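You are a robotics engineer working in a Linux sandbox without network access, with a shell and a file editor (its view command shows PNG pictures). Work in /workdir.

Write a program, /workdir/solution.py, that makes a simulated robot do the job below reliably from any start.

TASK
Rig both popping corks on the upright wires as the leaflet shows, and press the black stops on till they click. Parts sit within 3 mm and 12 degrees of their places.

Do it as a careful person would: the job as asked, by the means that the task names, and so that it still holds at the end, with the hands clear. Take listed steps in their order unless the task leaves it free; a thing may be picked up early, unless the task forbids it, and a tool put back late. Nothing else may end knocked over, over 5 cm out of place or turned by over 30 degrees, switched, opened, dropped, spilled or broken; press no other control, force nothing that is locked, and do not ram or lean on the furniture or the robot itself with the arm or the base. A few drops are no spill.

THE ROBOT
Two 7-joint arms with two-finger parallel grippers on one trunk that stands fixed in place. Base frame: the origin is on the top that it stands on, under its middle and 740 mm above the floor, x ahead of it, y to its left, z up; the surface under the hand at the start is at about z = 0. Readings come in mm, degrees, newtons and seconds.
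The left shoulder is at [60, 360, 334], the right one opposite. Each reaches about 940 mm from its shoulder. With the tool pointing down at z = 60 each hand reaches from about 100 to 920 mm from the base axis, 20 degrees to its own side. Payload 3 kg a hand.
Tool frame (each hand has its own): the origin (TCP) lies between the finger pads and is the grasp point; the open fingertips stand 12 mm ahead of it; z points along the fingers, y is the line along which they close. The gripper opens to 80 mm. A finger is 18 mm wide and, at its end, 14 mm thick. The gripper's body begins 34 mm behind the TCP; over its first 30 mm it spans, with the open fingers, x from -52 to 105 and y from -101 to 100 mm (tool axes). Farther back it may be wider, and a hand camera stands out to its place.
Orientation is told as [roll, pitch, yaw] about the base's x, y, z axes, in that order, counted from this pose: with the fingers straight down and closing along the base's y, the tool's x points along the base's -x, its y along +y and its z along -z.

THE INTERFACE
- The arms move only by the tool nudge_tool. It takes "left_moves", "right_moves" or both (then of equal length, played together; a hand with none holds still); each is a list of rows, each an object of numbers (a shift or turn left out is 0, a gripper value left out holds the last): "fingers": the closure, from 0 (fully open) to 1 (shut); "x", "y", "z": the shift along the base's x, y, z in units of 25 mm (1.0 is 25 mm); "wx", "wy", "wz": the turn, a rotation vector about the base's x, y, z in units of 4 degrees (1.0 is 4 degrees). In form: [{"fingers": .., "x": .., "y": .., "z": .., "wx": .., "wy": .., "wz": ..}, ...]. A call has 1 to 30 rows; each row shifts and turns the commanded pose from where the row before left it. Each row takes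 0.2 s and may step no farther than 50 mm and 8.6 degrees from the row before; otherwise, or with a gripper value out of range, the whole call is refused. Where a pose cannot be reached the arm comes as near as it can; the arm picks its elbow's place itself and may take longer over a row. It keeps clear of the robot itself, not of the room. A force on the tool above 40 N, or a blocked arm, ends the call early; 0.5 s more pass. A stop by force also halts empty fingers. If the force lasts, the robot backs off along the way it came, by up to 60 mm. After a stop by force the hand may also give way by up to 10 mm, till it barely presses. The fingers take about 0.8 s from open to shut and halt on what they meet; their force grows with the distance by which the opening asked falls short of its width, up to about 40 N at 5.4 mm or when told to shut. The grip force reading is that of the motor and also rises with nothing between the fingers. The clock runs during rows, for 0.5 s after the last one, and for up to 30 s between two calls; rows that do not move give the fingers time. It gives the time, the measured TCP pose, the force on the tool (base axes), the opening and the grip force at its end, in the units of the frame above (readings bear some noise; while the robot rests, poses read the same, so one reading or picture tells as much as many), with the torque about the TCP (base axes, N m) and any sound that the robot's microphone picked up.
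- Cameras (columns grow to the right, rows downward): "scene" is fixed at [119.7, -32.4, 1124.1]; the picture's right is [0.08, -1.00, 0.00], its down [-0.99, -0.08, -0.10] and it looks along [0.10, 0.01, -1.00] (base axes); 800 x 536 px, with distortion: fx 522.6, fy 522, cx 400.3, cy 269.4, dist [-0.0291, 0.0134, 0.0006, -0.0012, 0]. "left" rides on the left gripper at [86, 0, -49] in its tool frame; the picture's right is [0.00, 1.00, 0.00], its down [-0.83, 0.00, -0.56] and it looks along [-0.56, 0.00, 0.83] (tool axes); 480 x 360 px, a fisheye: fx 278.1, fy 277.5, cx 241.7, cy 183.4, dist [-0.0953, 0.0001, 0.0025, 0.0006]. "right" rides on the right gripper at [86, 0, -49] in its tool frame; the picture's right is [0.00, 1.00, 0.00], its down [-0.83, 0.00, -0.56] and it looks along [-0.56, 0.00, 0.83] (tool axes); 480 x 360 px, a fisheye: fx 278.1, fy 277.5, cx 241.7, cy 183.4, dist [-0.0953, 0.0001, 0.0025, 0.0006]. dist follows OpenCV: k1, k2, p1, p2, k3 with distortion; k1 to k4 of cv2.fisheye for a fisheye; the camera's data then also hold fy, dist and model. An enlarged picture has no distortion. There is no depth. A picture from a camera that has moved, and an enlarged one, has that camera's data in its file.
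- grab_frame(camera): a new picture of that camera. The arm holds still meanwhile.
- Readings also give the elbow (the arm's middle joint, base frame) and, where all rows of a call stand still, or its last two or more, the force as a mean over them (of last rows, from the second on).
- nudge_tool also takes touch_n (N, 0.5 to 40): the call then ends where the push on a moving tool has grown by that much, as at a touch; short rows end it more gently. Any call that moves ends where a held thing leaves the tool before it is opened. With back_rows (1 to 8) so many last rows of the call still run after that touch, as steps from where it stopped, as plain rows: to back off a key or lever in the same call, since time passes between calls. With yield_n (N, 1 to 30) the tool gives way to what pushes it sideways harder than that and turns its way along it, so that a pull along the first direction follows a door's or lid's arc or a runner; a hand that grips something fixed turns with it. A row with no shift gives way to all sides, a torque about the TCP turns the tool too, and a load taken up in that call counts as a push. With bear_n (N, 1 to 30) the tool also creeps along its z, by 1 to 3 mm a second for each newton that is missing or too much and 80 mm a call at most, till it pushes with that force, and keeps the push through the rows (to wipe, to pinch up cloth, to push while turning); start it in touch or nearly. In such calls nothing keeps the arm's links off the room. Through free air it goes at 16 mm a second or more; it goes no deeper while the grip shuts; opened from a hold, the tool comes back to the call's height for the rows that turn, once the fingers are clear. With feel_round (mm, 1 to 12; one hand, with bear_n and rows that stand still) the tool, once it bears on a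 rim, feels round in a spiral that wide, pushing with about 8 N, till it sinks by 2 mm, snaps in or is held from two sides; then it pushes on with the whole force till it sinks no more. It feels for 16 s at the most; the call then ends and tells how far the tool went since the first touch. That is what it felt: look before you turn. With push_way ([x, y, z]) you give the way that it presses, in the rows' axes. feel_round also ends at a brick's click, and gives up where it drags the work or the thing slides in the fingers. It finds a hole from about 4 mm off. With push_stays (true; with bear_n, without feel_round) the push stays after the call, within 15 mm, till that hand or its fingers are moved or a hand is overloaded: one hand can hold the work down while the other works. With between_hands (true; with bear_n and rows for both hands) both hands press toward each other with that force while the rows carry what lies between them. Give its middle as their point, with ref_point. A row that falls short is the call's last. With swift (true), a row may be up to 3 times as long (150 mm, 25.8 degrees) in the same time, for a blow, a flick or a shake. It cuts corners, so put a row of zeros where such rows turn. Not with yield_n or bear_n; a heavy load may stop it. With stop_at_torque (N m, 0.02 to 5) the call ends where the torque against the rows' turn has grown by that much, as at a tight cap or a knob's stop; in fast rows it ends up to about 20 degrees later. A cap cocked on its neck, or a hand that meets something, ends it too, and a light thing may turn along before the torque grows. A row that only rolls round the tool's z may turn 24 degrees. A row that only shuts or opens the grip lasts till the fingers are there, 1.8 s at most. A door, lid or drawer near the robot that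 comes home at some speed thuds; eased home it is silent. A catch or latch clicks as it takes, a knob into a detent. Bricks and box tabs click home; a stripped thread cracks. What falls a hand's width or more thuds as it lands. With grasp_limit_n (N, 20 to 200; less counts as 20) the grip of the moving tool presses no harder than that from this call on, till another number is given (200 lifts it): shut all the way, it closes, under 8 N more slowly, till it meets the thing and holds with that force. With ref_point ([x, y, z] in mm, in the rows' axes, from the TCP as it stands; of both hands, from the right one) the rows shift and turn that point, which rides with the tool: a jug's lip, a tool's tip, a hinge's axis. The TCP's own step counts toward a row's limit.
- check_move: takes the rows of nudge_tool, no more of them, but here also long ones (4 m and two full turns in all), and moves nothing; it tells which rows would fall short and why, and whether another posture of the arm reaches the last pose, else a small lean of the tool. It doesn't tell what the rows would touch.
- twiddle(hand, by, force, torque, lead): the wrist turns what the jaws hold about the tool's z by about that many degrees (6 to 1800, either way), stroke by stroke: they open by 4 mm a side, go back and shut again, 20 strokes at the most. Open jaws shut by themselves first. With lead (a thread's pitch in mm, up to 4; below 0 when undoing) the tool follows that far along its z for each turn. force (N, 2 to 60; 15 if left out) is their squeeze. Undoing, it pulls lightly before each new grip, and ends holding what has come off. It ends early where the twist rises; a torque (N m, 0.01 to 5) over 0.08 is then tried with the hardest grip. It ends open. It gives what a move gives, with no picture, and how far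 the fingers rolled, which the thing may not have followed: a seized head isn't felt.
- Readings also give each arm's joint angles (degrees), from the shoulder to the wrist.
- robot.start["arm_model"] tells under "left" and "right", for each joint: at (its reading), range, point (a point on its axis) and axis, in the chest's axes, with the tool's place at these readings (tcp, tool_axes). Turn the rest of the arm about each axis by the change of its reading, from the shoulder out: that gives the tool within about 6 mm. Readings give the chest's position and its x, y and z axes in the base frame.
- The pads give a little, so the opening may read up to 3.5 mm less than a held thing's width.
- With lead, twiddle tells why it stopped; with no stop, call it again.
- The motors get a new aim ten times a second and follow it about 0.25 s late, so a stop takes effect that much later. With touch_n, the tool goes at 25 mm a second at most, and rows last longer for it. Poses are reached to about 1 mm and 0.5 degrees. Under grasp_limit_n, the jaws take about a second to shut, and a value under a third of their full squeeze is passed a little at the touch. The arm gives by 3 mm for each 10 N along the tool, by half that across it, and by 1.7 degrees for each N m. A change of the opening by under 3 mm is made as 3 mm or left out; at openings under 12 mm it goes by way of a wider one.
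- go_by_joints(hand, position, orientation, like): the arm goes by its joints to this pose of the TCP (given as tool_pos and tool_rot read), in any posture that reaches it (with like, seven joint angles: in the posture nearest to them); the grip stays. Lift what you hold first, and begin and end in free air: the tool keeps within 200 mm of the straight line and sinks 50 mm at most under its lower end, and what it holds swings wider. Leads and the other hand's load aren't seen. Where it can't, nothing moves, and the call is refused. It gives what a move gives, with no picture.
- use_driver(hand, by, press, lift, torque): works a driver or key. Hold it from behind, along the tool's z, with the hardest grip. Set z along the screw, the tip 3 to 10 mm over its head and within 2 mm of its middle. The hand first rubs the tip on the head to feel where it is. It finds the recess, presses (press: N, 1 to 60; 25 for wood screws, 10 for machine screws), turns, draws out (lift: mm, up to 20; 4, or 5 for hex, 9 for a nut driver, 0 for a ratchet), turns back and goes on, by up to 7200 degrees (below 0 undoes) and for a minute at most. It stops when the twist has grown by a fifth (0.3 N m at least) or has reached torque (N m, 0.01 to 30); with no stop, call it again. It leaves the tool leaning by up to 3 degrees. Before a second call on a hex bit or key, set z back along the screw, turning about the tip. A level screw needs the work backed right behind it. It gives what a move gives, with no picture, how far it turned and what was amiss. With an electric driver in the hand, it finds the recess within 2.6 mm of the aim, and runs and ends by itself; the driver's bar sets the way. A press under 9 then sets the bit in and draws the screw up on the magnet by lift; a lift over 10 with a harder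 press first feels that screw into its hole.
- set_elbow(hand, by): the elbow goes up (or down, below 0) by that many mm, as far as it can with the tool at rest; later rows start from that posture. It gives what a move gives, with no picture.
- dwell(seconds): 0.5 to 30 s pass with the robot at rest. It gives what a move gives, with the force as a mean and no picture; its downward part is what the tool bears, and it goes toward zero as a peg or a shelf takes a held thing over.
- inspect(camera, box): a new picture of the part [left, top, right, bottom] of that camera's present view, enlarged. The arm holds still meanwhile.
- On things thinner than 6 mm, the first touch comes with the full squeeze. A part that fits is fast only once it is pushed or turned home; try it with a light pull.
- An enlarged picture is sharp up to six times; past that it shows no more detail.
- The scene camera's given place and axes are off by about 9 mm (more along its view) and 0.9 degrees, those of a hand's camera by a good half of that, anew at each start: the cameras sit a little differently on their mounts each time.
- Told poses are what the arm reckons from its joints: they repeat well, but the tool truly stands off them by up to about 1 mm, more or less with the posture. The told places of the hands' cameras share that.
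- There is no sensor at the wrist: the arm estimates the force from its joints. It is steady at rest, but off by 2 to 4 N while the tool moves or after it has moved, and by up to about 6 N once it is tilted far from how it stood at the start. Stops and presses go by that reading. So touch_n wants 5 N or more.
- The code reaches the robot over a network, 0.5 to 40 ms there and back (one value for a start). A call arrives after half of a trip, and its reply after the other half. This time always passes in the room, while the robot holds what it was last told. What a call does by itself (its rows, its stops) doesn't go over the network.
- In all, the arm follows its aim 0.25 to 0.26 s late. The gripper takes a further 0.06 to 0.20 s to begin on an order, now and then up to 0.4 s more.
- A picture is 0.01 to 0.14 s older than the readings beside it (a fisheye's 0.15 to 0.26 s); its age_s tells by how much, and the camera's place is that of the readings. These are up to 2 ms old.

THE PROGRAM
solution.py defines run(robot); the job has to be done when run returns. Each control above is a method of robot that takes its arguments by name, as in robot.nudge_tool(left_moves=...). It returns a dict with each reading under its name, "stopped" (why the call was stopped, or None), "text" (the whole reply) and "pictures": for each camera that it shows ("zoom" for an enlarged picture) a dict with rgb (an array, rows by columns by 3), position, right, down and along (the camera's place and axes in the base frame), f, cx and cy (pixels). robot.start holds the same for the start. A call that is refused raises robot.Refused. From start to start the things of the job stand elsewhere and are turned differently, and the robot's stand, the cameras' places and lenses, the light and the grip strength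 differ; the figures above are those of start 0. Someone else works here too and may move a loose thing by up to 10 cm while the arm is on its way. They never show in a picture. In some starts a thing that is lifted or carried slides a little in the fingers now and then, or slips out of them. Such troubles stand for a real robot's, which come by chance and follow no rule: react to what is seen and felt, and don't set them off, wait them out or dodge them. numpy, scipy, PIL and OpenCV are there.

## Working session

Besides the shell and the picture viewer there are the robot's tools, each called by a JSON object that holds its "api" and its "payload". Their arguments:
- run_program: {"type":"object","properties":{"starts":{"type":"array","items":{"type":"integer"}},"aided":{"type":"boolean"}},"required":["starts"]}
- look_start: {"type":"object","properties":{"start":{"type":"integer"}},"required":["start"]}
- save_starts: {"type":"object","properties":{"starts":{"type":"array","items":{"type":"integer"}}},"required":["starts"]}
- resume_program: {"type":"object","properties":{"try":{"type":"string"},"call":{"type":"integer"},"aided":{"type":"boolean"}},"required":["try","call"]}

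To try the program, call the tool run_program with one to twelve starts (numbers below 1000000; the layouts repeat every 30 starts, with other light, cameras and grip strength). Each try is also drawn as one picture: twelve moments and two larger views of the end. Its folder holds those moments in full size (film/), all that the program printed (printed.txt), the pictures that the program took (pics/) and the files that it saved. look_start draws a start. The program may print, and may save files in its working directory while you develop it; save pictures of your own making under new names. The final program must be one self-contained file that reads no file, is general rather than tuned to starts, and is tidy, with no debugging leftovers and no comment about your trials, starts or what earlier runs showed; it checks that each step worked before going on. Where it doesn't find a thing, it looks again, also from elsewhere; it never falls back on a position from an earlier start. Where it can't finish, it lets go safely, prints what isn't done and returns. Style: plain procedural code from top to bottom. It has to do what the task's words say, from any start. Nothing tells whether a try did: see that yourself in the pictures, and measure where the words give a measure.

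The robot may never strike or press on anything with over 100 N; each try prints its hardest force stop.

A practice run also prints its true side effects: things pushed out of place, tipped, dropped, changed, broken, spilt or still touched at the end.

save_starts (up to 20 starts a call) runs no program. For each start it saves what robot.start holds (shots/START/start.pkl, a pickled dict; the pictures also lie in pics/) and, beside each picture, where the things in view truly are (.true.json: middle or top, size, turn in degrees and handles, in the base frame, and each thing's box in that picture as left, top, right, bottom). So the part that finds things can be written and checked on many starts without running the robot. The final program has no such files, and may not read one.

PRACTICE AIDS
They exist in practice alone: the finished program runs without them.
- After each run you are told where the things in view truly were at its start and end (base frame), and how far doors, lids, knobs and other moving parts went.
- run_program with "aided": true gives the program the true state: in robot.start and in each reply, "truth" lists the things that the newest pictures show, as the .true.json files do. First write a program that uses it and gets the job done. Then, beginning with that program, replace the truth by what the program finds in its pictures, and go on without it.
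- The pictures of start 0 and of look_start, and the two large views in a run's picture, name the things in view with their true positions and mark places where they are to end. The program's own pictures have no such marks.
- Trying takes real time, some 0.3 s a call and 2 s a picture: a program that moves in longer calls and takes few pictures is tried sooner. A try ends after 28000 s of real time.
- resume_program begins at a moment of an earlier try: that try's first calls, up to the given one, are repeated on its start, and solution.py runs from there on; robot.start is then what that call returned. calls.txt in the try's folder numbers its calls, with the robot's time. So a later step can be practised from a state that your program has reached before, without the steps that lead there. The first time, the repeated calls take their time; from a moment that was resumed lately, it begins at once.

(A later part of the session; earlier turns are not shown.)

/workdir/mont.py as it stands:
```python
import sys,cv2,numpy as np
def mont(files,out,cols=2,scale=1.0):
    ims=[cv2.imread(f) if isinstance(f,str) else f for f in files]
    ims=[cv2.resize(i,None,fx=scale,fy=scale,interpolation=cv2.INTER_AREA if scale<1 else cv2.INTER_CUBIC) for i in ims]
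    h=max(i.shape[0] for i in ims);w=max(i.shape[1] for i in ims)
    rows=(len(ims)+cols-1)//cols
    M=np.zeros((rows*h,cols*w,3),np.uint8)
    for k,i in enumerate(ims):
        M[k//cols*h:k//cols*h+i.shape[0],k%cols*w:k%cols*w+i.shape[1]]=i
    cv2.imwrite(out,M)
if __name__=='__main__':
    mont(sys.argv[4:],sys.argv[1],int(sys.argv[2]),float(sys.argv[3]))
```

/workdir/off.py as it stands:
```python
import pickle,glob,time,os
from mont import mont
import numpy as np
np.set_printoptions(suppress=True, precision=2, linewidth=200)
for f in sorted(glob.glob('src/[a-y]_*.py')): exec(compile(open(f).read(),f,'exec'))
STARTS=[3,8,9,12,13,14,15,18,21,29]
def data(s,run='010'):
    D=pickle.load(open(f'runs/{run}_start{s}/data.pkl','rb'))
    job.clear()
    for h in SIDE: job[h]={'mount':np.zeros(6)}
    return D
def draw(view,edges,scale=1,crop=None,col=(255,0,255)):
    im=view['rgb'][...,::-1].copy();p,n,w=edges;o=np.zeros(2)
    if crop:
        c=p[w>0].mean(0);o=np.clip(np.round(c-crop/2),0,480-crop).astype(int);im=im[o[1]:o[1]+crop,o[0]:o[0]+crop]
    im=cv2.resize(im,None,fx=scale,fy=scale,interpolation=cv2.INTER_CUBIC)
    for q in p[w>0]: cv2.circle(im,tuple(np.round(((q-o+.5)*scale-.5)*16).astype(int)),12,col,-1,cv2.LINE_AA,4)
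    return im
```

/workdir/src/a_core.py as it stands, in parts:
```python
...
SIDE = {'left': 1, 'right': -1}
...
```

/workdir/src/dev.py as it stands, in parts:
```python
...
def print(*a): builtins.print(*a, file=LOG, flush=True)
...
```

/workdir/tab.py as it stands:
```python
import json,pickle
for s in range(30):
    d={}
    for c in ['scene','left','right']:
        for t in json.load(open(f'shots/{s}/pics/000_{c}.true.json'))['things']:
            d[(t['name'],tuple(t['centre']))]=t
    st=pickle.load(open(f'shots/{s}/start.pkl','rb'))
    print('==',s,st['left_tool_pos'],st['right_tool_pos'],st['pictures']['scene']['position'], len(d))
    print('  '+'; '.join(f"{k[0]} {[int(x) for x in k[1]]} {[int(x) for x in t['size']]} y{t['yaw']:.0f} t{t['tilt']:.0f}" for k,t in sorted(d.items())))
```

```bash
cd /workdir && python3 tab.py | sed -e 's/popping //g' | cut -c1-1200 | head -70; cat shots/0/pics/000_scene.true.json | head -60
```

```text
== 0 [478.2, 326.8, 340.2] [568.9, -168.8, 352.4] [ 119.7  -32.4 1124.1] 13
  bead peg board [380, -245, 9] [150, 200, 18] y-90 t0; blue bead [205, 235, 7] [14, 14, 14] y49 t0; brass bead [330, -109, 7] [14, 14, 13] y-175 t0; brass bead [362, -431, 7] [14, 14, 13] y117 t0; cork leaflet [669, 81, 133] [420, 193, 265] y-85 t0; cork peg board [380, 225, 9] [150, 200, 18] y-90 t0; egg weight [254, 246, 11] [15, 15, 22] y-106 t0; egg weight [514, 166, 11] [15, 15, 22] y99 t0; green cork [137, 75, 33] [38, 36, 66] y79 t0; line stop [249, 18, 7] [13, 13, 22] y19 t90; line stop [520, -141, 7] [13, 13, 22] y87 t90; orange cork [546, -227, 33] [40, 38, 66] y45 t0; red bead [165, -229, 7] [14, 14, 14] y94 t0
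== 1 [661.7, 198.7, 387.1] [499.0, -383.6, 366.0] [  63.1 -129.5 1123.1] 12
  bead peg board [330, -295, 9] [150, 200, 18] y-90 t0; blue bead [190, 229, 7] [14, 14, 14] y59 t0; brass bead [244, 4, 7] [14, 14, 13] y60 t0; brass bead [483, -407, 7] [14, 14, 13] y-21 t0; cork leaflet [612, -120, 133] [420, 193, 265] y-88 t0; egg weight [225, -130, 11] [15, 15, 22] y177 t0; egg weight [429, -96, 11] [15, 15, 22] y-145 t0; green cork [184, 117, 33] [38, 36, 66] y139 t0; line stop [205, -84, 7] [13, 13, 22] y-103 t90; line stop [409, -165, 7] [13, 13, 22] y-44 t90; orange cork [403, -2, 33] [40, 38, 66] y47 t0; red bead [473, -227, 7] [14, 14, 14] y-68 t0
== 2 [600.1, 175.7, 352.1] [621.7, -311.9, 409.7] [ 292.5 -927.5  418. ] 12
  blue bead [434, 173, 17] [14, 14, 14] y-82 t0; brass bead [305, -62, 7] [14, 14, 13] y-69 t0; brass bead [449, -175, 7] [14, 14, 13] y8 t0; cork leaflet [657, -193, 133] [420, 193, 265] y-80 t0; cork peg board [473, 159, 9] [150, 200, 18] y-91 t0; egg weight [383, 180, 21] [15, 15, 22] y109 t0; egg weight [456, -82, 11] [15, 15, 22] y-60 t0; green cork [350, 341, 33] [38, 36, 66] y-111 t0; line stop [291, -400, 7] [13, 13, 22] y13 t90; line stop [452, -418, 7] [13, 13, 22] y-114 t90; orange cork [236, -201, 43] [40, 38, 66] y-34 t0; red bead [498, -41, 7] [14, 14, 14] y-103 t0
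== 3 [510.3, 322.9, 385.8] [483.5, -41.0, 380.3] [ 69.4 950.9 433.6] 12
  bead peg board [431, -208, 9] [150, 200, 18] y-90 t0; blue bead [240, 59, 7] [14, 14, 14] y-158 t0; brass bead [208, -178, 7] [14, 14, 13] y67 t0; brass bead [345, 231, 17] [14, 14, 13] y-119 t0; cork leaflet [689, -62, 133] [420, 193, 265] y-91 t0; cork peg board [403, 321, 9] [150, 200, 18] y-75 t0; egg weight [429, 395, 21] [15, 15, 22] y-125 t0; green cork [496, 337, 43] [38, 36, 66] y8 t0; line stop [272, -44, 7] [13, 13, 22] y133 t90; line stop [459, -30, 7] [13, 13, 22] y-148 t90; orange cork [515, -168, 43] [40, 38, 66] y-92 t0; red bead [318, -260, 6] [14, 14, 14] y-85 t90
== 4 [539.7, 118.5, 327.5] [457.8, -262.6, 397.8] [118.2 779.9 418. ] 13
  bead peg board [384, -272, 9] [150, 200, 18] y-89 t0; blue bead [258, 146, 17] [14, 14, 14] y55 t0; brass bead [191, -111, 7] [14, 14, 13] y-106 t0; brass bead [321, 154, 17] [14, 14, 13] y-3 t0; cork leaflet [617, -17, 133] [420, 193, 265] y-95 t0; cork peg board [273, 151, 9] [150, 200, 18] y-116 t0; egg weight [210, 235, 21] [15, 15, 22] y-63 t0; egg weight [468, -17, 11] [15, 15, 22] y-121 t0; green cork [441, 196, 33] [38, 36, 66] y37 t0; line stop [201, -341, 7] [13, 13, 22] y-7 t90; line stop [458, -324, 17] [13, 13, 22] y-112 t90; orange cork [475, -274, 43] [40, 38, 66] y90 t0; red bead [175, -260, 7] [14, 14, 14] y-173 t0
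== 5 [633.3, 267.6, 366.1] [513.0, -210.1, 401.8] [ 213.7 -950.3  433.8] 12
  bead peg board [380, -245, 9] [150, 200, 18] y-90 t0; blue bead [505, 181, 7] [14, 14, 14] y-19 t0; brass bead [234, 206, 6] [14, 14, 13] y-74 t90; brass bead [472, -134, 7] [14, 14, 13] y-55 t0; cork leaflet [679, -51, 133] [420, 193, 265] y-85 t0; egg weight [331, -81, 11] [15, 15, 22] y-136 t0; egg weight [429, 231, 21] [15, 15, 22] y24 t0; green cork [168, 10, 33] [38, 36, 66] y90 t0; line stop [269, -341, 7] [13, 13, 22] y20 t90; line stop [513, -208, 7] [13, 13, 22] y109 t90; orange cork [504, 34, 33] [40, 38, 66] y73 t0; red bead [495, -348, 7] [14, 14, 14] y-11 t0
== 6 [519.1, 391.0, 373.4] [480.5, -65.6, 388.2] [-429.8 1918.3 1027.4] 12
  bead peg board [330, -195, 9] [150, 200, 18] y-90 t0; blue bead [279, 73, 7] [14, 14, 14] y-110 t0; brass bead [481, -65, 7] [14, 14, 13] y95 t0; cork leaflet [624, 83, 133] [420, 193, 265] y-96 t0; cork peg board [355, 245, 9] [150, 200, 18] y-94 t0; egg weight [227, -81, 11] [15, 15, 22] y-47 t0; egg weight [339, 204, 21] [15, 15, 22] y-111 t0; green cork [398, 387, 33] [38, 36, 66] y-166 t0; line stop [274, 124, 7] [13, 13, 22] y54 t90; line stop [432, -332, 7] [13, 13, 22] y141 t90; orange cork [442, -8, 33] [40, 38, 66] y100 t0; red bead [504, -208, 7] [14, 14, 14] y167 t0
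== 7 [439.5, 383.9, 383.5] [531.8, -64.7, 371.2] [ 113.  -801.9  395.1] 13
  bead peg board [330, -195, 9] [150, 200, 18] y-90 t0; blue bead [366, 427, 7] [14, 14, 14] y-177 t0; brass bead [165, -244, 7] [14, 14, 13] y-81 t0; brass bead [215, 168, 7] [14, 14, 13] y-29 t0; cork leaflet [637, 47, 133] [420, 193, 265] y-88 t0; cork peg board [330, 275, 9] [150, 200, 18] y-90 t0; egg weight [156, 96, 11] [15, 15, 22] y97 t0; egg weight [275, 151, 11] [15, 15, 22] y-55 t0; green cork [389, 367, 33] [38, 36, 66] y68 t0; line stop [202, 36, 7] [13, 13, 22] y-19 t90; line stop [210, -299, 7] [13, 13, 22] y-43 t90; orange cork [431, 15, 33] [40, 38, 66] y80 t0; red bead [172, -67, 7] [14, 14, 14] y-27 t0
== 8 [582.9, 299.2, 348.2] [499.8, -157.9, 413.1] [ 154.3 -986.2  373.9] 13
  bead peg board [395, -315, 9] [150, 200, 18] y-127 t0; blue bead [431, 297, 7] [14, 14, 14] y113 t0; brass bead [236, -189, 7] [14, 14, 13] y-13 t0; brass bead [281, 13, 7] [14, 14, 13] y-92 t0; cork leaflet [653, -123, 133] [420, 193, 265] y-87 t0; cork peg board [380, 175, 9] [150, 200, 18] y-90 t0; egg weight [150, 141, 11] [15, 15, 22] y-34 t0; egg weight [517, 67, 11] [15, 15, 22] y-160 t0; green cork [441, 76, 20] [38, 36, 66] y22 t102; line stop [394, -408, 17] [13, 13, 22] y-76 t90; line stop [458, -100, 7] [13, 13, 22] y61 t90; orange cork [337, -82, 33] [40, 38, 66] y-9 t0; red bead [199, -6, 7] [14, 14, 14] y-170 t0
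== 9 [513.1, 273.0, 368.7] [578.0, -198.5, 370.0] [  63.7  280.3 1016.4] 13
  bead peg board [381, -205, 9] [150, 200, 18] y-102 t0; blue bead [306, 125, 7] [14, 14, 14] y-24 t0; brass bead [223, 62, 7] [14, 14, 13] y-134 t0; brass bead [304, -31, 7] [14, 14, 13] y77 t0; cork leaflet [655, -34, 133] [420, 193, 265] y-92 t0; cork peg board [343, 314, 9] [150, 200, 18] y-97 t0; egg weight [172, 20, 11] [15, 15, 22] y19 t0; egg weight [467, 162, 11] [15, 15, 22] y-94 t0; green cork [189, 192, 18] [38, 36, 66] y-125 t90; line stop [395, -152, 17] [13, 13, 22] y-32 t90; line stop [478, 88, 7] [13, 13, 22] y-15 t90; orange cork [295, -217, 43] [40, 38, 66] y134 t0; red bead [503, 32, 7] [14, 14, 14] y-110 t0
== 10 [567.9, 146.4, 353.7] [558.3, -334.4, 329.9] [ -37.3 -901.6  460.8] 10
  bead peg board [280, -245, 9] [150, 200, 18] y-90 t0; brass bead [239, 16, 7] [14, 14, 13] y51 t0; brass bead [495, 170, 7] [14, 14, 13] y-117 t0; cork leaflet [572, -84, 133] [420, 193, 265] y-91 t0; egg weight [392, -12, 11] [15, 15, 22] y36 t0; green cork [361, 92, 33] [38, 36, 66] y-177 t0; line stop [213, -35, 7] [13, 13, 22] y36 t90; line stop [433, -83, 7] [13, 13, 22] y157 t90; orange cork [405, -188, 33] [40, 38, 66] y-176 t0; red bead [424, -296, 7] [14, 14, 14] y-136 t0
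== 11 [517.2, 395.0, 345.5] [582.7, -110.5, 388.5] [ 61.8 896.7 430.1] 12
  blue bead [383, 270, 17] [14, 14, 14] y-97 t0; brass bead [272, 195, 17] [14, 14, 13] y-144 t0; brass bead [274, -114, 7] [14, 14, 13] y-129 t0; cork leaflet [635, 19, 133] [420, 193, 265] y-91 t0; cork peg board [292, 225, 9] [150, 200, 18] y-52 t0; egg weight [220, -24, 11] [15, 15, 22] y-115 t0; egg weight [381, 214, 21] [15, 15, 22] y-115 t0; green cork [316, 424, 33] [38, 36, 66] y101 t0; line stop [403, 55, 7] [13, 13, 22] y93 t90; line stop [493, -89, 7] [13, 13, 22] y-142 t90; orange cork [392, -214, 43] [40, 38, 66] y96 t0; red bead [267, -155, 17] [14, 14, 14] y-113 t0
== 12 [410.4, 365.3, 431.5] [679.9, -122.4, 385.6] [ 53.2 834.4 397.6] 12
  blue bead [256, 229, 7] [14, 14, 14] y-67 t0; brass bead [318, 78, 7] [14, 14, 13] y-111 t0; brass bead [378, -257, 7] [14, 14, 13] y-171 t0; cork leaflet [682, 142, 133] [420, 193, 265] y-88 t0; cork peg board [380, 325, 9] [150, 200, 18] y-90 t0; egg weight [307, 149, 11] [15, 15, 22] y-120 t0; egg weight [512, 159, 11] [15, 15, 22] y-78 t0; green cork [496, 54, 33] [38, 36, 66] y27 t0; line stop [125, -209, 7] [13, 13, 22] y77 t90; line stop [312, 191, 7] [13, 13, 22] y109 t90; orange cork [291, -9, 33] [40, 38, 66] y-171 t0; red bead [265, 145, 7] [14, 14, 14] y87 t0
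== 13 [509.6, 437.4, 334.8] [483.2, -47.0, 418.9] [  -50.3 -1129.5   489. ] 12
  blue bead [454, 39, 7] [14, 14, 14] y27 t0; brass bead [228, 22, 7] [14, 14, 13] y-77 t0; brass bead [267, 14, 7] [14, 14, 13] y-171 t0; cork leaflet [638, -42, 133] [420, 193, 265] y-90 t0; cork peg board [317, 274, 9] [150, 200, 18] y-63 t0; egg weight [292, 276, 21] [15, 15, 22] y72 t0; egg weight [448, 289, 7] [15, 15, 22] y117 t90; green cork [350, 184, 33] [38, 36, 66] y102 t0; line stop [424, -79, 7] [13, 13, 22] y59 t90; line stop [457, -26, 7] [13, 13, 22] y-68 t90; orange cork [242, -43, 33] [40, 38, 66] y-77 t0; red bead [235, -320, 7] [14, 14, 14] y-90 t0
== 14 [668.3, 138.5, 388.7] [447.5, -299.6, 371.7] [  61.6 -906.4  473.3] 12
  bead peg board [416, -374, 9] [150, 200, 18] y-104 t0; blue bead [149, 33, 7] [14, 14, 14] y-109 t0; brass bead [226, -121, 7] [14, 14, 13] y129 t0; brass bead [522, -188, 7] [14, 14, 13] y-154 t0; cork leaflet [653, -124, 133] [420, 193, 265] y-90 t0; egg weight [258, 185, 11] [15, 15, 22] y172 t0; egg weight [474, -91, 11] [15, 15, 22] y-4 t0; green cork [433, 130, 43] [38, 36, 66] y145 t0; line stop [217, -278, 7] [13, 13, 22] y59 t90; line stop [306, -117, 7] [13, 13, 22] y-114 t90; orange cork [338, -383, 43] [40, 38, 66] y-32 t0; red bead [207, -179, 7] [14, 14, 14] y-81 t0
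== 15 [591.3, 267.1, 333.3] [636.1, -199.2, 400.3] [-27.6 832.4 380.5] 10
  blue bead [359, 425, 7] [14, 14, 14] y-82 t0; cork leaflet [662, 4, 133] [420, 193, 265] y-96 t0; cork peg board [380, 275, 9] [150, 200, 18] y-90 t0; egg weight [436, 149, 11] [15, 15, 22] y71 t0; egg weight [519, 233, 11] [15, 15, 22] y66 t0; green cork [297, 156, 33] [38, 36, 66] y150 t0; line stop [290, -295, 7] [13, 13, 22] y135 t90; line stop [387, -186, 17] [13, 13, 22] y76 t90; orange cork [480, -8, 17] [40, 38, 66] y-153 t82; red bead [270, 66, 7] [14, 14, 14] y-51 t0
== 16 [496.1, 287.4, 368.8] [589.3, -136.0, 421.6] [  94.5 -802.5  367.8] 12
  blue bead [260, 47, 7] [14, 14, 14] y-49 t0; brass bead [237, 91, 7] [14, 14, 13] y-134 t0; brass bead [406, -311, 7] [14, 14, 13] y95 t0; cork leaflet [654, 109, 133] [420, 193, 265] y-87 t0; cork peg board [380, 275, 9] [150, 200, 18] y-90 t0; egg weight [303, 116, 11] [15, 15, 22] y81 t0; egg weight [470, -53, 11] [15, 15, 22] y-145 t0; green cork [470, 103, 33] [38, 36, 66] y95 t0; line stop [279, 158, 7] [13, 13, 22] y61 t90; line stop [359, -270, 7] [13, 13, 22] y106 t90; orange cork [491, -150, 33] [40, 38, 66] y155 t0; red bead [306, 57, 7] [14, 14, 14] y109 t0
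== 17 [499.3, 459.6, 366.0] [479.2, -76.6, 394.4] [ -20.8   99.2 1113.5] 11
  blue bead [141, 220, 7] [14, 14, 14] y128 t0; brass bead [150, -267, 7] [14, 14, 13] y-27 t0; brass bead [183, 401, 7] [14, 14, 13] y-119 t0; cork leaflet [539, 54, 133] [420, 193, 265] y-80 t0; egg weight [188, 80, 11] [15, 15, 22] y142 t0; egg weight [229, 333, 21] [15, 15, 22] y-31 t0; green cork [374, 322, 43] [38, 36, 66] y142 t0; line stop [128, -131, 7] [13, 13, 22] y-75 t90; line stop [141, 61, 7] [13, 13, 22] y26 t90; orange cork [328, -162, 43] [40, 38, 66] y170 t0; red bead [368, -26, 7] [14, 14, 14] y126 t0
== 18 [495.3, 250.0, 418.7] [515.0, -134.2, 377.4] [ -50.9   -7.9 1084.8] 11
  blue bead [152, 147, 7] [14, 14, 14] y28 t0; brass bead [132, 3, 7] [14, 14, 13] y163 t0; brass bead [385, 61, 7] [14, 14, 13] y173 t0; cork leaflet [522, 39, 133] [420, 193, 265] y-88 t0; egg weight [202, 23, 11] [15, 15, 22] y128 t0; egg weight [325, 268, 21] [15, 15, 22] y30 t0; green cork [260, 155, 33] [38, 36, 66] y64 t0; line stop [165, 34, 7] [13, 13, 22] y83 t90; line stop [209, -272, 17] [13, 13, 22] y-180 t90; orange cork [83, -16, 33] [40, 38, 66] y-107 t0; red bead [222, -86, 7] [14, 14, 14] y7 t0
== 19 [428.1, 360.6, 337.4] [556.8, -58.3, 347.1] [-3.000e-01  9.537e+02  4.964e+02] 11
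  blue bead [196, 68, 7] [14, 14, 14] y64 t0; brass bead [391, -214, 17] [14, 14, 13] y7 t0; brass bead [548, 369, 7] [14, 14, 13] y-118 t0; cork leaflet [651, 91, 133] [420, 193, 265] y-86 t0; cork peg board [372, 270, 9] [150, 200, 18] y-89 t0; egg weight [486, 102, 11] [15, 15, 22] y-79 t0; green cork [322, 242, 43] [38, 36, 66] y179 t0; line stop [239, -25, 7] [13, 13, 22] y-10 t90; line stop [302, 102, 7] [13, 13, 22] y33 t90; orange cork [456, -63, 33] [40, 38, 66] y-144 t0; red bead [292, 49, 7] [14, 14, 14] y-102 t0
== 20 [528.0, 181.4, 357.6] [432.3, -300.0, 348.6] [-109.5  -72.4 1076.7] 13
  bead peg board [322, -362, 9] [150, 200, 18] y-90 t0; blue bead [324, 125, 17] [14, 14, 14] y150 t0; brass bead [226, -163, 7] [14, 14, 13] y-86 t0; brass bead [412, 0, 7] [14, 14, 13] y-58 t0; cork leaflet [628, -140, 133] [420, 193, 265] y-95 t0; cork peg board [330, 115, 9] [150, 200, 18] y-88 t0; egg weight [200, 244, 11] [15, 15, 22] y41 t0; egg weight [462, 4, 11] [15, 15, 22] y-3 t0; green cork [249, -29, 33] [38, 36, 66] y94 t0; line stop [400, -332, 17] [13, 13, 22] y127 t90; line stop [457, -176, 7] [13, 13, 22] y152 t90; orange cork [424, -236, 33] [40, 38, 66] y-146 t0; red bead [478, -450, 7] [14, 14, 14] y22 t0
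== 21 [546.9, 323.1, 403.2] [503.0, -147.2, 435.0] [  -6.8   73.8 1134.3] 11
  blue bead [422, 40, 6] [14, 14, 14] y-32 t90; brass bead [212, -28, 7] [14, 14, 13] y156 t0; brass bead [401, -480, 7] [14, 14, 13] y-11 t0; cork leaflet [689, -185, 133] [420, 193, 265] y-88 t0; egg weight [189, 136, 11] [15, 15, 22] y-25 t0; egg weight [531, 243, 11] [15, 15, 22] y62 t0; green cork [366, 189, 43] [38, 36, 66] y152 t0; line stop [473, -56, 7] [13, 13, 22] y130 t90; line stop [519, -210, 7] [13, 13, 22] y-18 t90; orange cork [289, -231, 43] [40, 38, 66] y-178 t0; red bead [199, -369, 7] [14, 14, 14] y-153 t0
== 22 [583.7, 112.3, 351.3] [477.5, -362.6, 337.6] [-90.2   2.3 882.6] 12
  bead peg board [290, -395, 9] [150, 200, 18] y-112 t0; blue bead [74, 106, 7] [14, 14, 14] y-132 t0; brass bead [229, -375, 17] [14, 14, 13] y-8 t0; brass bead [435, 25, 7] [14, 14, 13] y35 t0; cork leaflet [577, -50, 133] [420, 193, 265] y-93 t0; egg weight [345, 16, 11] [15, 15, 22] y-3 t0; egg weight [355, -106, 11] [15, 15, 22] y-10 t0; green cork [209, 249, 33] [38, 36, 66] y42 t0; line stop [396, -36, 7] [13, 13, 22] y-113 t90; line stop [413, -209, 7] [13, 13, 22] y96 t90; orange cork [508, -345, 33] [40, 38, 66] y-156 t0; red bead [145, -219, 7] [14, 14, 14] y110 t0
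== 23 [555.2, 10.6, 418.0] [499.5, -448.5, 377.8] [103.3 589.4 518.5] 12
  bead peg board [371, -308, 9] [150, 200, 18] y-86 t0; blue bead [294, 52, 17] [14, 14, 14] y129 t0; brass bead [194, -46, 7] [14, 14, 13] y-34 t0; brass bead [268, -82, 7] [14, 14, 13] y43 t0; cork leaflet [643, -142, 133] [420, 193, 265] y-92 t0; egg weight [284, -132, 11] [15, 15, 22] y-17 t0; egg weight [510, -48, 11] [15, 15, 22] y134 t0; green cork [222, 83, 43] [38, 36, 66] y-69 t0; line stop [322, -460, 7] [13, 13, 22] y-52 t90; line stop [327, -319, 17] [13, 13, 22] y76 t90; orange cork [244, -185, 33] [40, 38, 66] y145 t0; red bead [141, -184, 7] [14, 14, 14] y116 t0
== 24 [512.6, 361.6, 402.0] [536.6, -100.7, 359.9] [ 85.2 927.5 464.2] 13
  bead peg board [305, -148, 9] [150, 200, 18] y-98 t0; blue bead [518, 200, 7] [14, 14, 14] y-115 t0; brass bead [274, 137, 7] [14, 14, 13] y-97 t0; brass bead [285, 76, 7] [14, 14, 13] y131 t0; cork leaflet [671, 121, 133] [420, 193, 265] y-91 t0; cork peg board [380, 325, 9] [150, 200, 18] y-90 t0; egg weight [453, 7, 11] [15, 15, 22] y157 t0; egg weight [538, 341, 11] [15, 15, 22] y18 t0; green cork [412, 471, 33] [38, 36, 66] y-18 t0; line stop [258, -32, 6] [13, 13, 22] y-61 t89; line stop [310, 33, 7] [13, 13, 22] y-106 t90; orange cork [521, -241, 33] [40, 38, 66] y177 t0; red bead [270, 178, 7] [14, 14, 14] y1 t0
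== 25 [492.4, 309.2, 367.9] [548.3, -133.2, 373.3] [168.1 771.  512. ] 13
  bead peg board [315, -224, 9] [150, 200, 18] y-79 t0; blue bead [517, 143, 7] [14, 14, 14] y7 t0; brass bead [451, 83, 7] [14, 14, 13] y55 t0; brass bead [495, -212, 7] [14, 14, 13] y-176 t0; cork leaflet [679, -35, 133] [420, 193, 265] y-92 t0; cork peg board [332, 310, 9] [150, 200, 18] y-88 t0; egg weight [324, 242, 21] [15, 15, 22] y121 t0; egg weight [461, 236, 11] [15, 15, 22] y131 t0; green cork [253, 159, 33] [38, 36, 66] y-63 t0; line stop [273, -223, 17] [13, 13, 22] y-118 t90; line stop [346, -288, 17] [13, 13, 22] y-121 t90; orange cork [294, 63, 33] [40, 38, 66] y-170 t0; red bead [487, -103, 7] [14, 14, 14] y-94 t0
== 26 [599.0, 218.2, 395.2] [605.6, -286.3, 388.8] [  88.7 -817.5  387.1] 13
  bead peg board [380, -295, 9] [150, 200, 18] y-90 t0; blue bead [332, -10, 7] [14, 14, 14] y81 t0; brass bead [208, -37, 7] [14, 14, 13] y88 t0; brass bead [506, -152, 7] [14, 14, 13] y53 t0; cork leaflet [677, 69, 133] [420, 193, 265] y-85 t0; cork peg board [415, 152, 9] [150, 200, 18] y-102 t0; egg weight [278, 18, 11] [15, 15, 22] y-175 t0; egg weight [430, 83, 21] [15, 15, 22] y-48 t0; green cork [474, 303, 33] [38, 36, 66] y26 t0; line stop [128, -106, 7] [13, 13, 22] y113 t90; line stop [468, -36, 7] [13, 13, 22] y-133 t90; orange cork [594, -221, 33] [40, 38, 66] y-78 t0; red bead [281, -143, 7] [14, 14, 14] y-144 t0
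== 27 [570.2, 208.3, 384.5] [535.9, -258.1, 428.8] [ 110.  -937.7  504.8] 12
  blue bead [333, -196, 7] [14, 14, 14] y-166 t0; brass bead [535, -26, 7] [14, 14, 13] y163 t0; brass bead [545, -282, 7] [14, 14, 13] y85 t0; cork leaflet [680, -59, 133] [420, 193, 265] y-88 t0; cork peg board [380, 175, 9] [150, 200, 18] y-90 t0; egg weight [233, 109, 11] [15, 15, 22] y11 t0; egg weight [473, -51, 11] [15, 15, 22] y9 t0; green cork [311, 3, 33] [38, 36, 66] y-105 t0; line stop [276, -187, 7] [13, 13, 22] y-117 t90; line stop [410, -366, 17] [13, 13, 22] y159 t90; orange cork [247, -78, 33] [40, 38, 66] y-112 t0; red bead [568, -383, 7] [14, 14, 14] y-125 t0
== 28 [431.0, 357.5, 338.6] [531.6, -126.0, 333.3] [212.5 815.3 540.7] 13
  bead peg board [380, -245, 9] [150, 200, 18] y-90 t0; blue bead [347, 247, 17] [14, 14, 14] y-117 t0; brass bead [196, -266, 7] [14, 14, 13] y88 t0; brass bead [491, -59, 7] [14, 14, 13] y49 t0; cork leaflet [660, 79, 133] [420, 193, 265] y-93 t0; cork peg board [380, 225, 9] [150, 200, 18] y-90 t0; egg weight [328, 56, 11] [15, 15, 22] y-139 t0; egg weight [472, 355, 11] [15, 15, 22] y47 t0; green cork [522, 272, 18] [38, 36, 66] y91 t90; line stop [444, -398, 7] [13, 13, 22] y177 t90; line stop [494, -110, 7] [13, 13, 22] y-19 t90; orange cork [338, -19, 33] [40, 38, 66] y154 t0; red bead [468, 43, 7] [14, 14, 14] y-130 t0
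== 29 [494.0, 302.2, 399.0] [601.3, -170.7, 336.5] [115.7 867.2 413.8] 13
  bead peg board [330, -195, 9] [150, 200, 18] y-90 t0; blue bead [394, 122, 6] [14, 14, 14] y-45 t90; brass bead [178, 128, 7] [14, 14, 13] y37 t0; brass bead [475, 223, 7] [14, 14, 13] y-117 t180; cork leaflet [643, 140, 133] [420, 193, 265] y-90 t0; cork peg board [352, 244, 9] [150, 200, 18] y-90 t0; egg weight [230, 143, 11] [15, 15, 22] y14 t0; egg weight [415, -56, 11] [15, 15, 22] y-168 t0; green cork [315, 380, 33] [38, 36, 66] y38 t0; line stop [182, -247, 7] [13, 13, 22] y-166 t90; line stop [272, -22, 7] [13, 13, 22] y-121 t90; orange cork [225, 33, 33] [40, 38, 66] y126 t0; red bead [218, -298, 7] [14, 14, 14] y-138 t0
{"time_s": 0.0, "things": [{"name": "egg weight", "centre": [254.0, 246.0, 11.0], "size": [15.0, 15.0, 22.0], "yaw": -106.0, "tilt": 0, "foot_top_z": [0.0, 22.0], "box": [267, 235, 275, 243]}, {"name": "brass bead", "centre": [362.0, -431.0, 7.0], "size": [14.0, 14.0, 13.0], "yaw": 117.0, "tilt": 0, "foot_top_z": [0.0, 13.0], "box": [582, 214, 590, 221]}, {"name": "orange popping cork", "centre": [546.0, -227.0, 33.0], "size": [40.0, 38.0, 66.0], "yaw": 45.0, "tilt": 0, "foot_top_z": [0.0, 66.0], "box": [493, 108, 514, 134]}, {"name": "red bead", "centre": [165.0, -229.0, 7.0], "size": [14.0, 14.0, 14.0], "yaw": 94.0, "tilt": 0, "foot_top_z": [0.0, 14.0], "box": [484, 296, 492, 303]}, {"name": "egg weight", "centre": [514.0, 166.0, 11.0], "size": [15.0, 15.0, 22.0], "yaw": 99.0, "tilt": 0, "foot_top_z": [0.0, 22.0], "box": [316, 121, 324, 130]}, {"name": "brass bead", "centre": [330.0, -109.0, 7.0], "size": [14.0, 14.0, 13.0], "yaw": -175.0, "tilt": 0, "foot_top_z": [0.0, 13.0], "box": [435, 216, 441, 223]}, {"name": "green popping cork", "centre": [137.0, 75.0, 33.0], "size":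 [38.0, 36.0, 66.0], "yaw": 79.0, "tilt": 0, "foot_top_z": [0.0, 66.0], "box": [335, 291, 354, 309]}, {"name": "blue bead", "centre": [205.0, 235.0, 7.0], "size": [14.0, 14.0, 14.0], "yaw": 49.0, "tilt": 0, "foot_top_z": [0.0, 14.0], "box": [270, 259, 278, 265]}, {"name": "line stop", "centre": [249.0, 18.0, 7.0], "size": [13.0, 13.0, 22.0], "yaw": 19.0, "tilt": 90, "foot_top_z": [0.0, 13.0], "box": [373, 246, 381, 256]}, {"name": "line stop", "centre": [520.0, -141.0, 7.0], "size": [13.0, 13.0, 22.0], "yaw": 87.0, "tilt": 90, "foot_top_z": [0.0, 13.0], "box": [454, 133, 465, 139]}, {"name": "cork peg board", "centre": [380.0, 225.0, 9.0], "size": [150.0, 200.0, 18.0], "yaw": -90.0, "tilt": 0, "foot_top_z": [0.0, 18.0], "box": [248, 136, 327, 232]}, {"name": "cork leaflet", "centre": [669.0, 81.0, 133.0], "size": [420.0, 193.0, 265.0], "yaw": -85.0, "tilt": 0, "foot_top_z": [0.0, 265.0], "box": [246, -3, 466, 105]}, {"name": "bead peg board", "centre": [380.0, -245.0, 9.0], "size": [150.0, 200.0, 18.0], "yaw": -90.0, "tilt": 0, "foot_top_z": [0.0, 18.0], "box": [464, 155, 539, 251]}]}
```

```bash
cd /workdir && cat > t2.py <<'E'
exec(open('off.py').read())
D=data(15)
V=[v for v in D['views'] if v['by']=='tile']
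mont([v['rgb'][...,::-1] for v in V],'v/a.png',4,.7)
D=data(21)
V=[v for v in D['views'] if v['by']=='dots']+[v for v in data(15)['views'] if v['by']=='dots']
mont([v['rgb'][...,::-1] for v in V],'v/b.png',6,.5)
E
python3 t2.py
```

```text
(no output)
```

View /workdir/v/a.png

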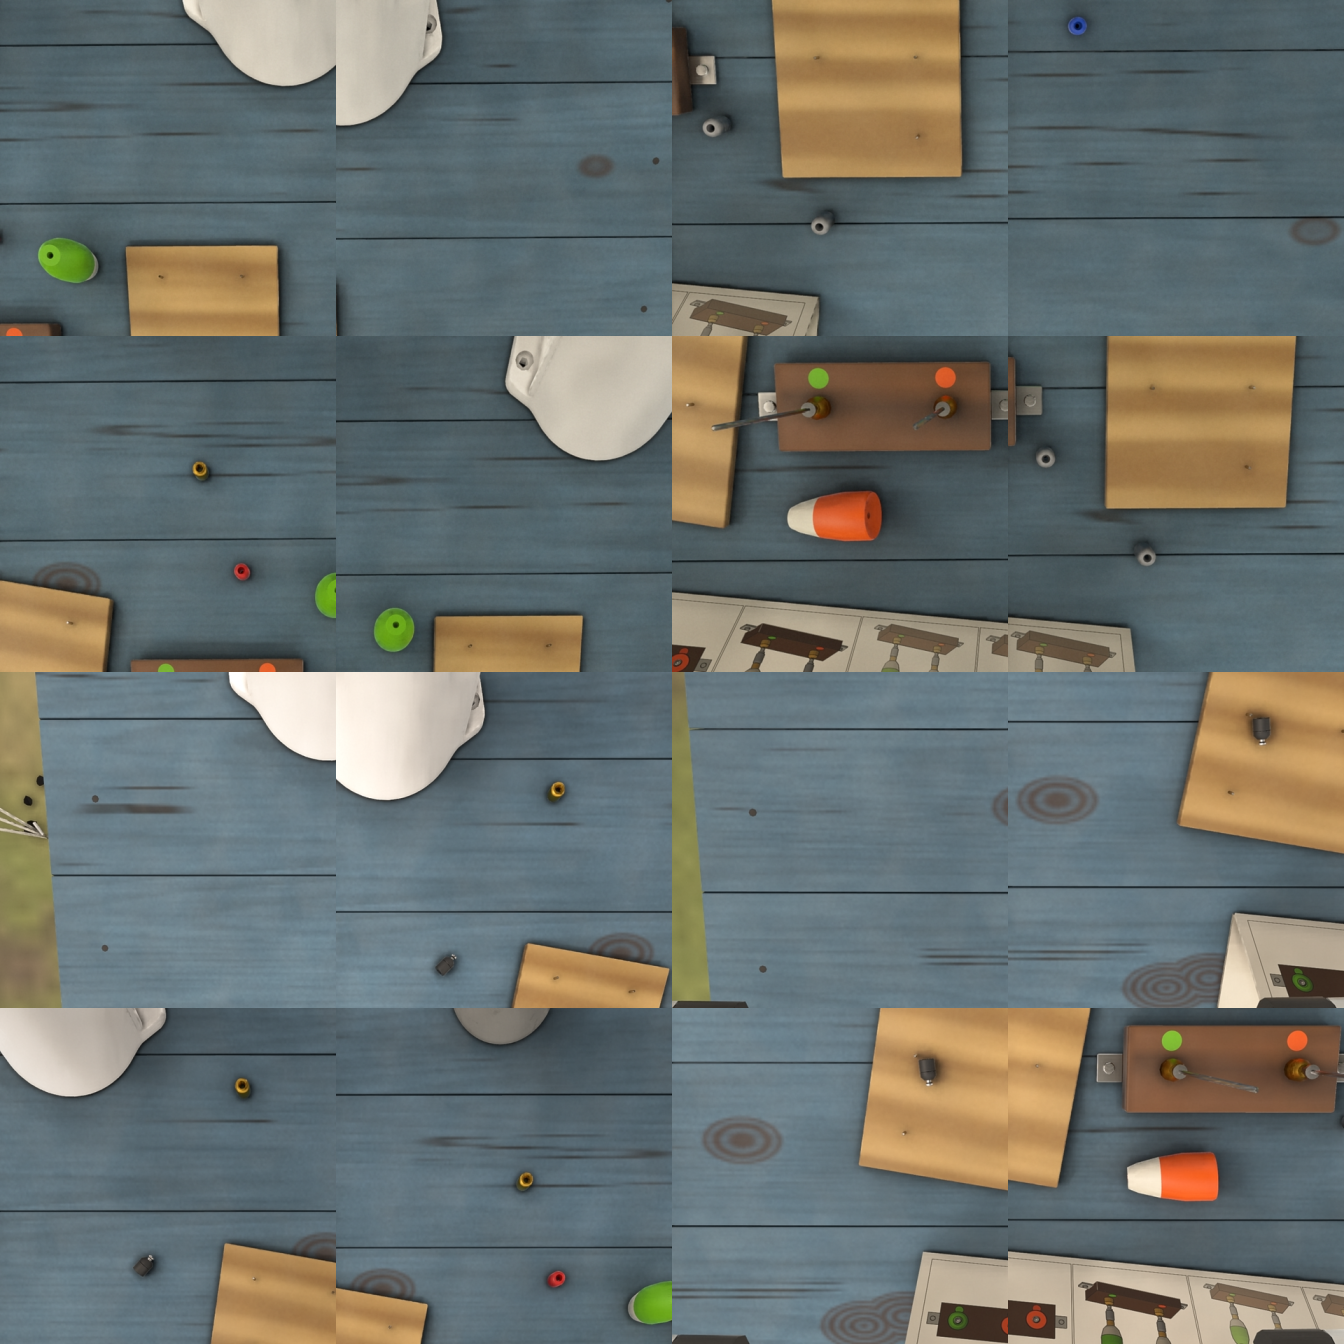

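View /workdir/v/b.png

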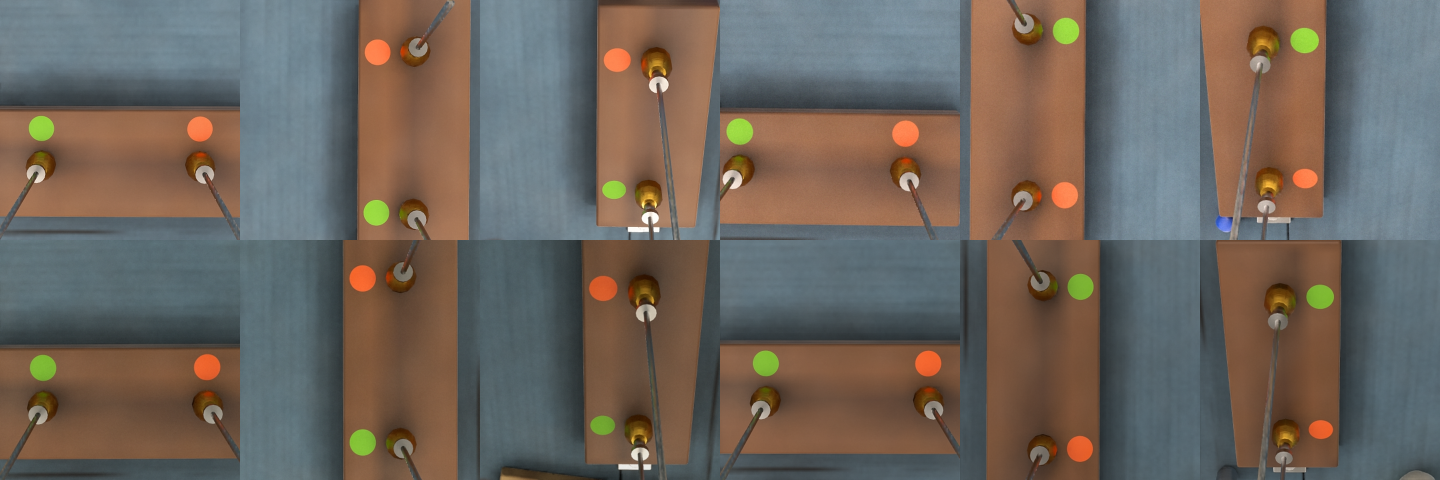

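```bash
cd /workdir && cat > t2.py <<'E'
exec(open('off.py').read())
rows={}
for s in STARTS:
    D=data(s)
    for h in SIDE:
        T=np.concatenate([v['rgb'][::8,::8].reshape(-1,3) for v in D['views'] if v['by']=='tile' and v['hand']==h]).astype(float)
        m=np.median(T,0);L=np.log(T+8);c=np.median(L-L.mean(1,keepdims=True),0)
        print(s,h,m,c,[int(np.median(v['rgb'][...,1])) for v in D['views'] if v['by']=='tile' and v['hand']==h])
    for v in D['views']:
        if v['by'] in('tile','dots','pads'):continue
        t=[t for (n,c),t in D['truth'].items() if n==v['by'] and np.allclose(c,v['point'])][0]
        rows.setdefault((v['by'],t['tilt']>45 and t['tilt']<135),[]).append((s,v))
ims=[]
for k in sorted(rows):
    L=rows[k];print(k,len(L))
    for s,v in L[::max(1,len(L)//12)][:12]:
        r=130 if 'cork' in k[0] else 70
        ims.append(cv2.resize(v['rgb'][240-r:240+r,240-r:240+r,::-1],(120,120),interpolation=cv2.INTER_AREA))
    while len(ims)%12: ims.append(np.zeros((120,120,3),np.uint8))
mont(ims,'v/a.png',12)
E
python3 t2.py
```

```text
3 left [ 96. 117. 131.] [-0.17  0.02  0.16] [117, 111, 133, 127, 114, 105, 108, 130]
3 right [118. 138. 142.] [-0.14  0.02  0.12] [151, 137, 147, 151, 129, 115, 145, 108]
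8 left [ 93. 112. 121.] [-0.15  0.03  0.13] [109, 110, 133, 117, 104, 106, 103, 121]
8 right [ 97. 117. 125.] [-0.16  0.03  0.14] [134, 117, 135, 104, 115, 109, 113, 94]
9 left [101. 134. 160.] [-0.24  0.02  0.22] [135, 127, 148, 148, 133, 130, 122, 137]
9 right [101. 125. 138.] [-0.2   0.03  0.17] [122, 115, 151, 149, 125, 107, 144, 114]
12 left [101. 129. 145.] [-0.2   0.03  0.18] [121, 132, 114, 145, 134, 126, 125, 125]
12 right [139. 182. 200.] [-0.22  0.04  0.18] [176, 142, 205, 184, 179, 172, 211, 163]
13 left [ 98. 120. 134.] [-0.17  0.02  0.15] [116, 122, 128, 138, 119, 116, 102, 114]
13 right [103. 129. 142.] [-0.21  0.03  0.18] [128, 107, 144, 142, 131, 111, 156, 98]
14 left [115. 137. 150.] [-0.16  0.02  0.14] [130, 129, 159, 150, 136, 120, 127, 152]
14 right [ 92. 108. 117.] [-0.16  0.02  0.15] [119, 88, 128, 107, 107, 97, 117, 102]
15 left [ 85. 101. 102.] [-0.12  0.04  0.08] [104, 105, 106, 99, 103, 98, 85, 104]
15 right [103. 119. 122.] [-0.12  0.03  0.09] [129, 119, 121, 123, 110, 106, 127, 98]
18 left [ 78.  97. 107.] [-0.18  0.03  0.16] [88, 92, 103, 107, 89, 94, 106, 107]
18 right [ 92. 116. 126.] [-0.19  0.03  0.16] [128, 108, 121, 120, 115, 89, 111, 115]
21 left [113. 131. 138.] [-0.12  0.02  0.09] [133, 123, 144, 130, 130, 122, 133, 141]
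21 right [122. 138. 144.] [-0.1   0.02  0.09] [141, 116, 149, 139, 139, 137, 141, 123]
29 left [ 93. 112. 124.] [-0.16  0.02  0.14] [104, 108, 120, 119, 113, 109, 118, 114]
29 right [112. 134. 140.] [-0.15  0.03  0.13] [155, 125, 141, 148, 136, 111, 127, 114]
('blue bead', False) 16
('blue bead', True) 5
('brass bead', False) 41
('egg weight', False) 37
('egg weight', True) 2
('green popping cork', False) 17
('green popping cork', True) 4
('line stop', True) 39
('orange popping cork', False) 18
('orange popping cork', True) 2
('red bead', False) 18
('red bead', True) 2
```

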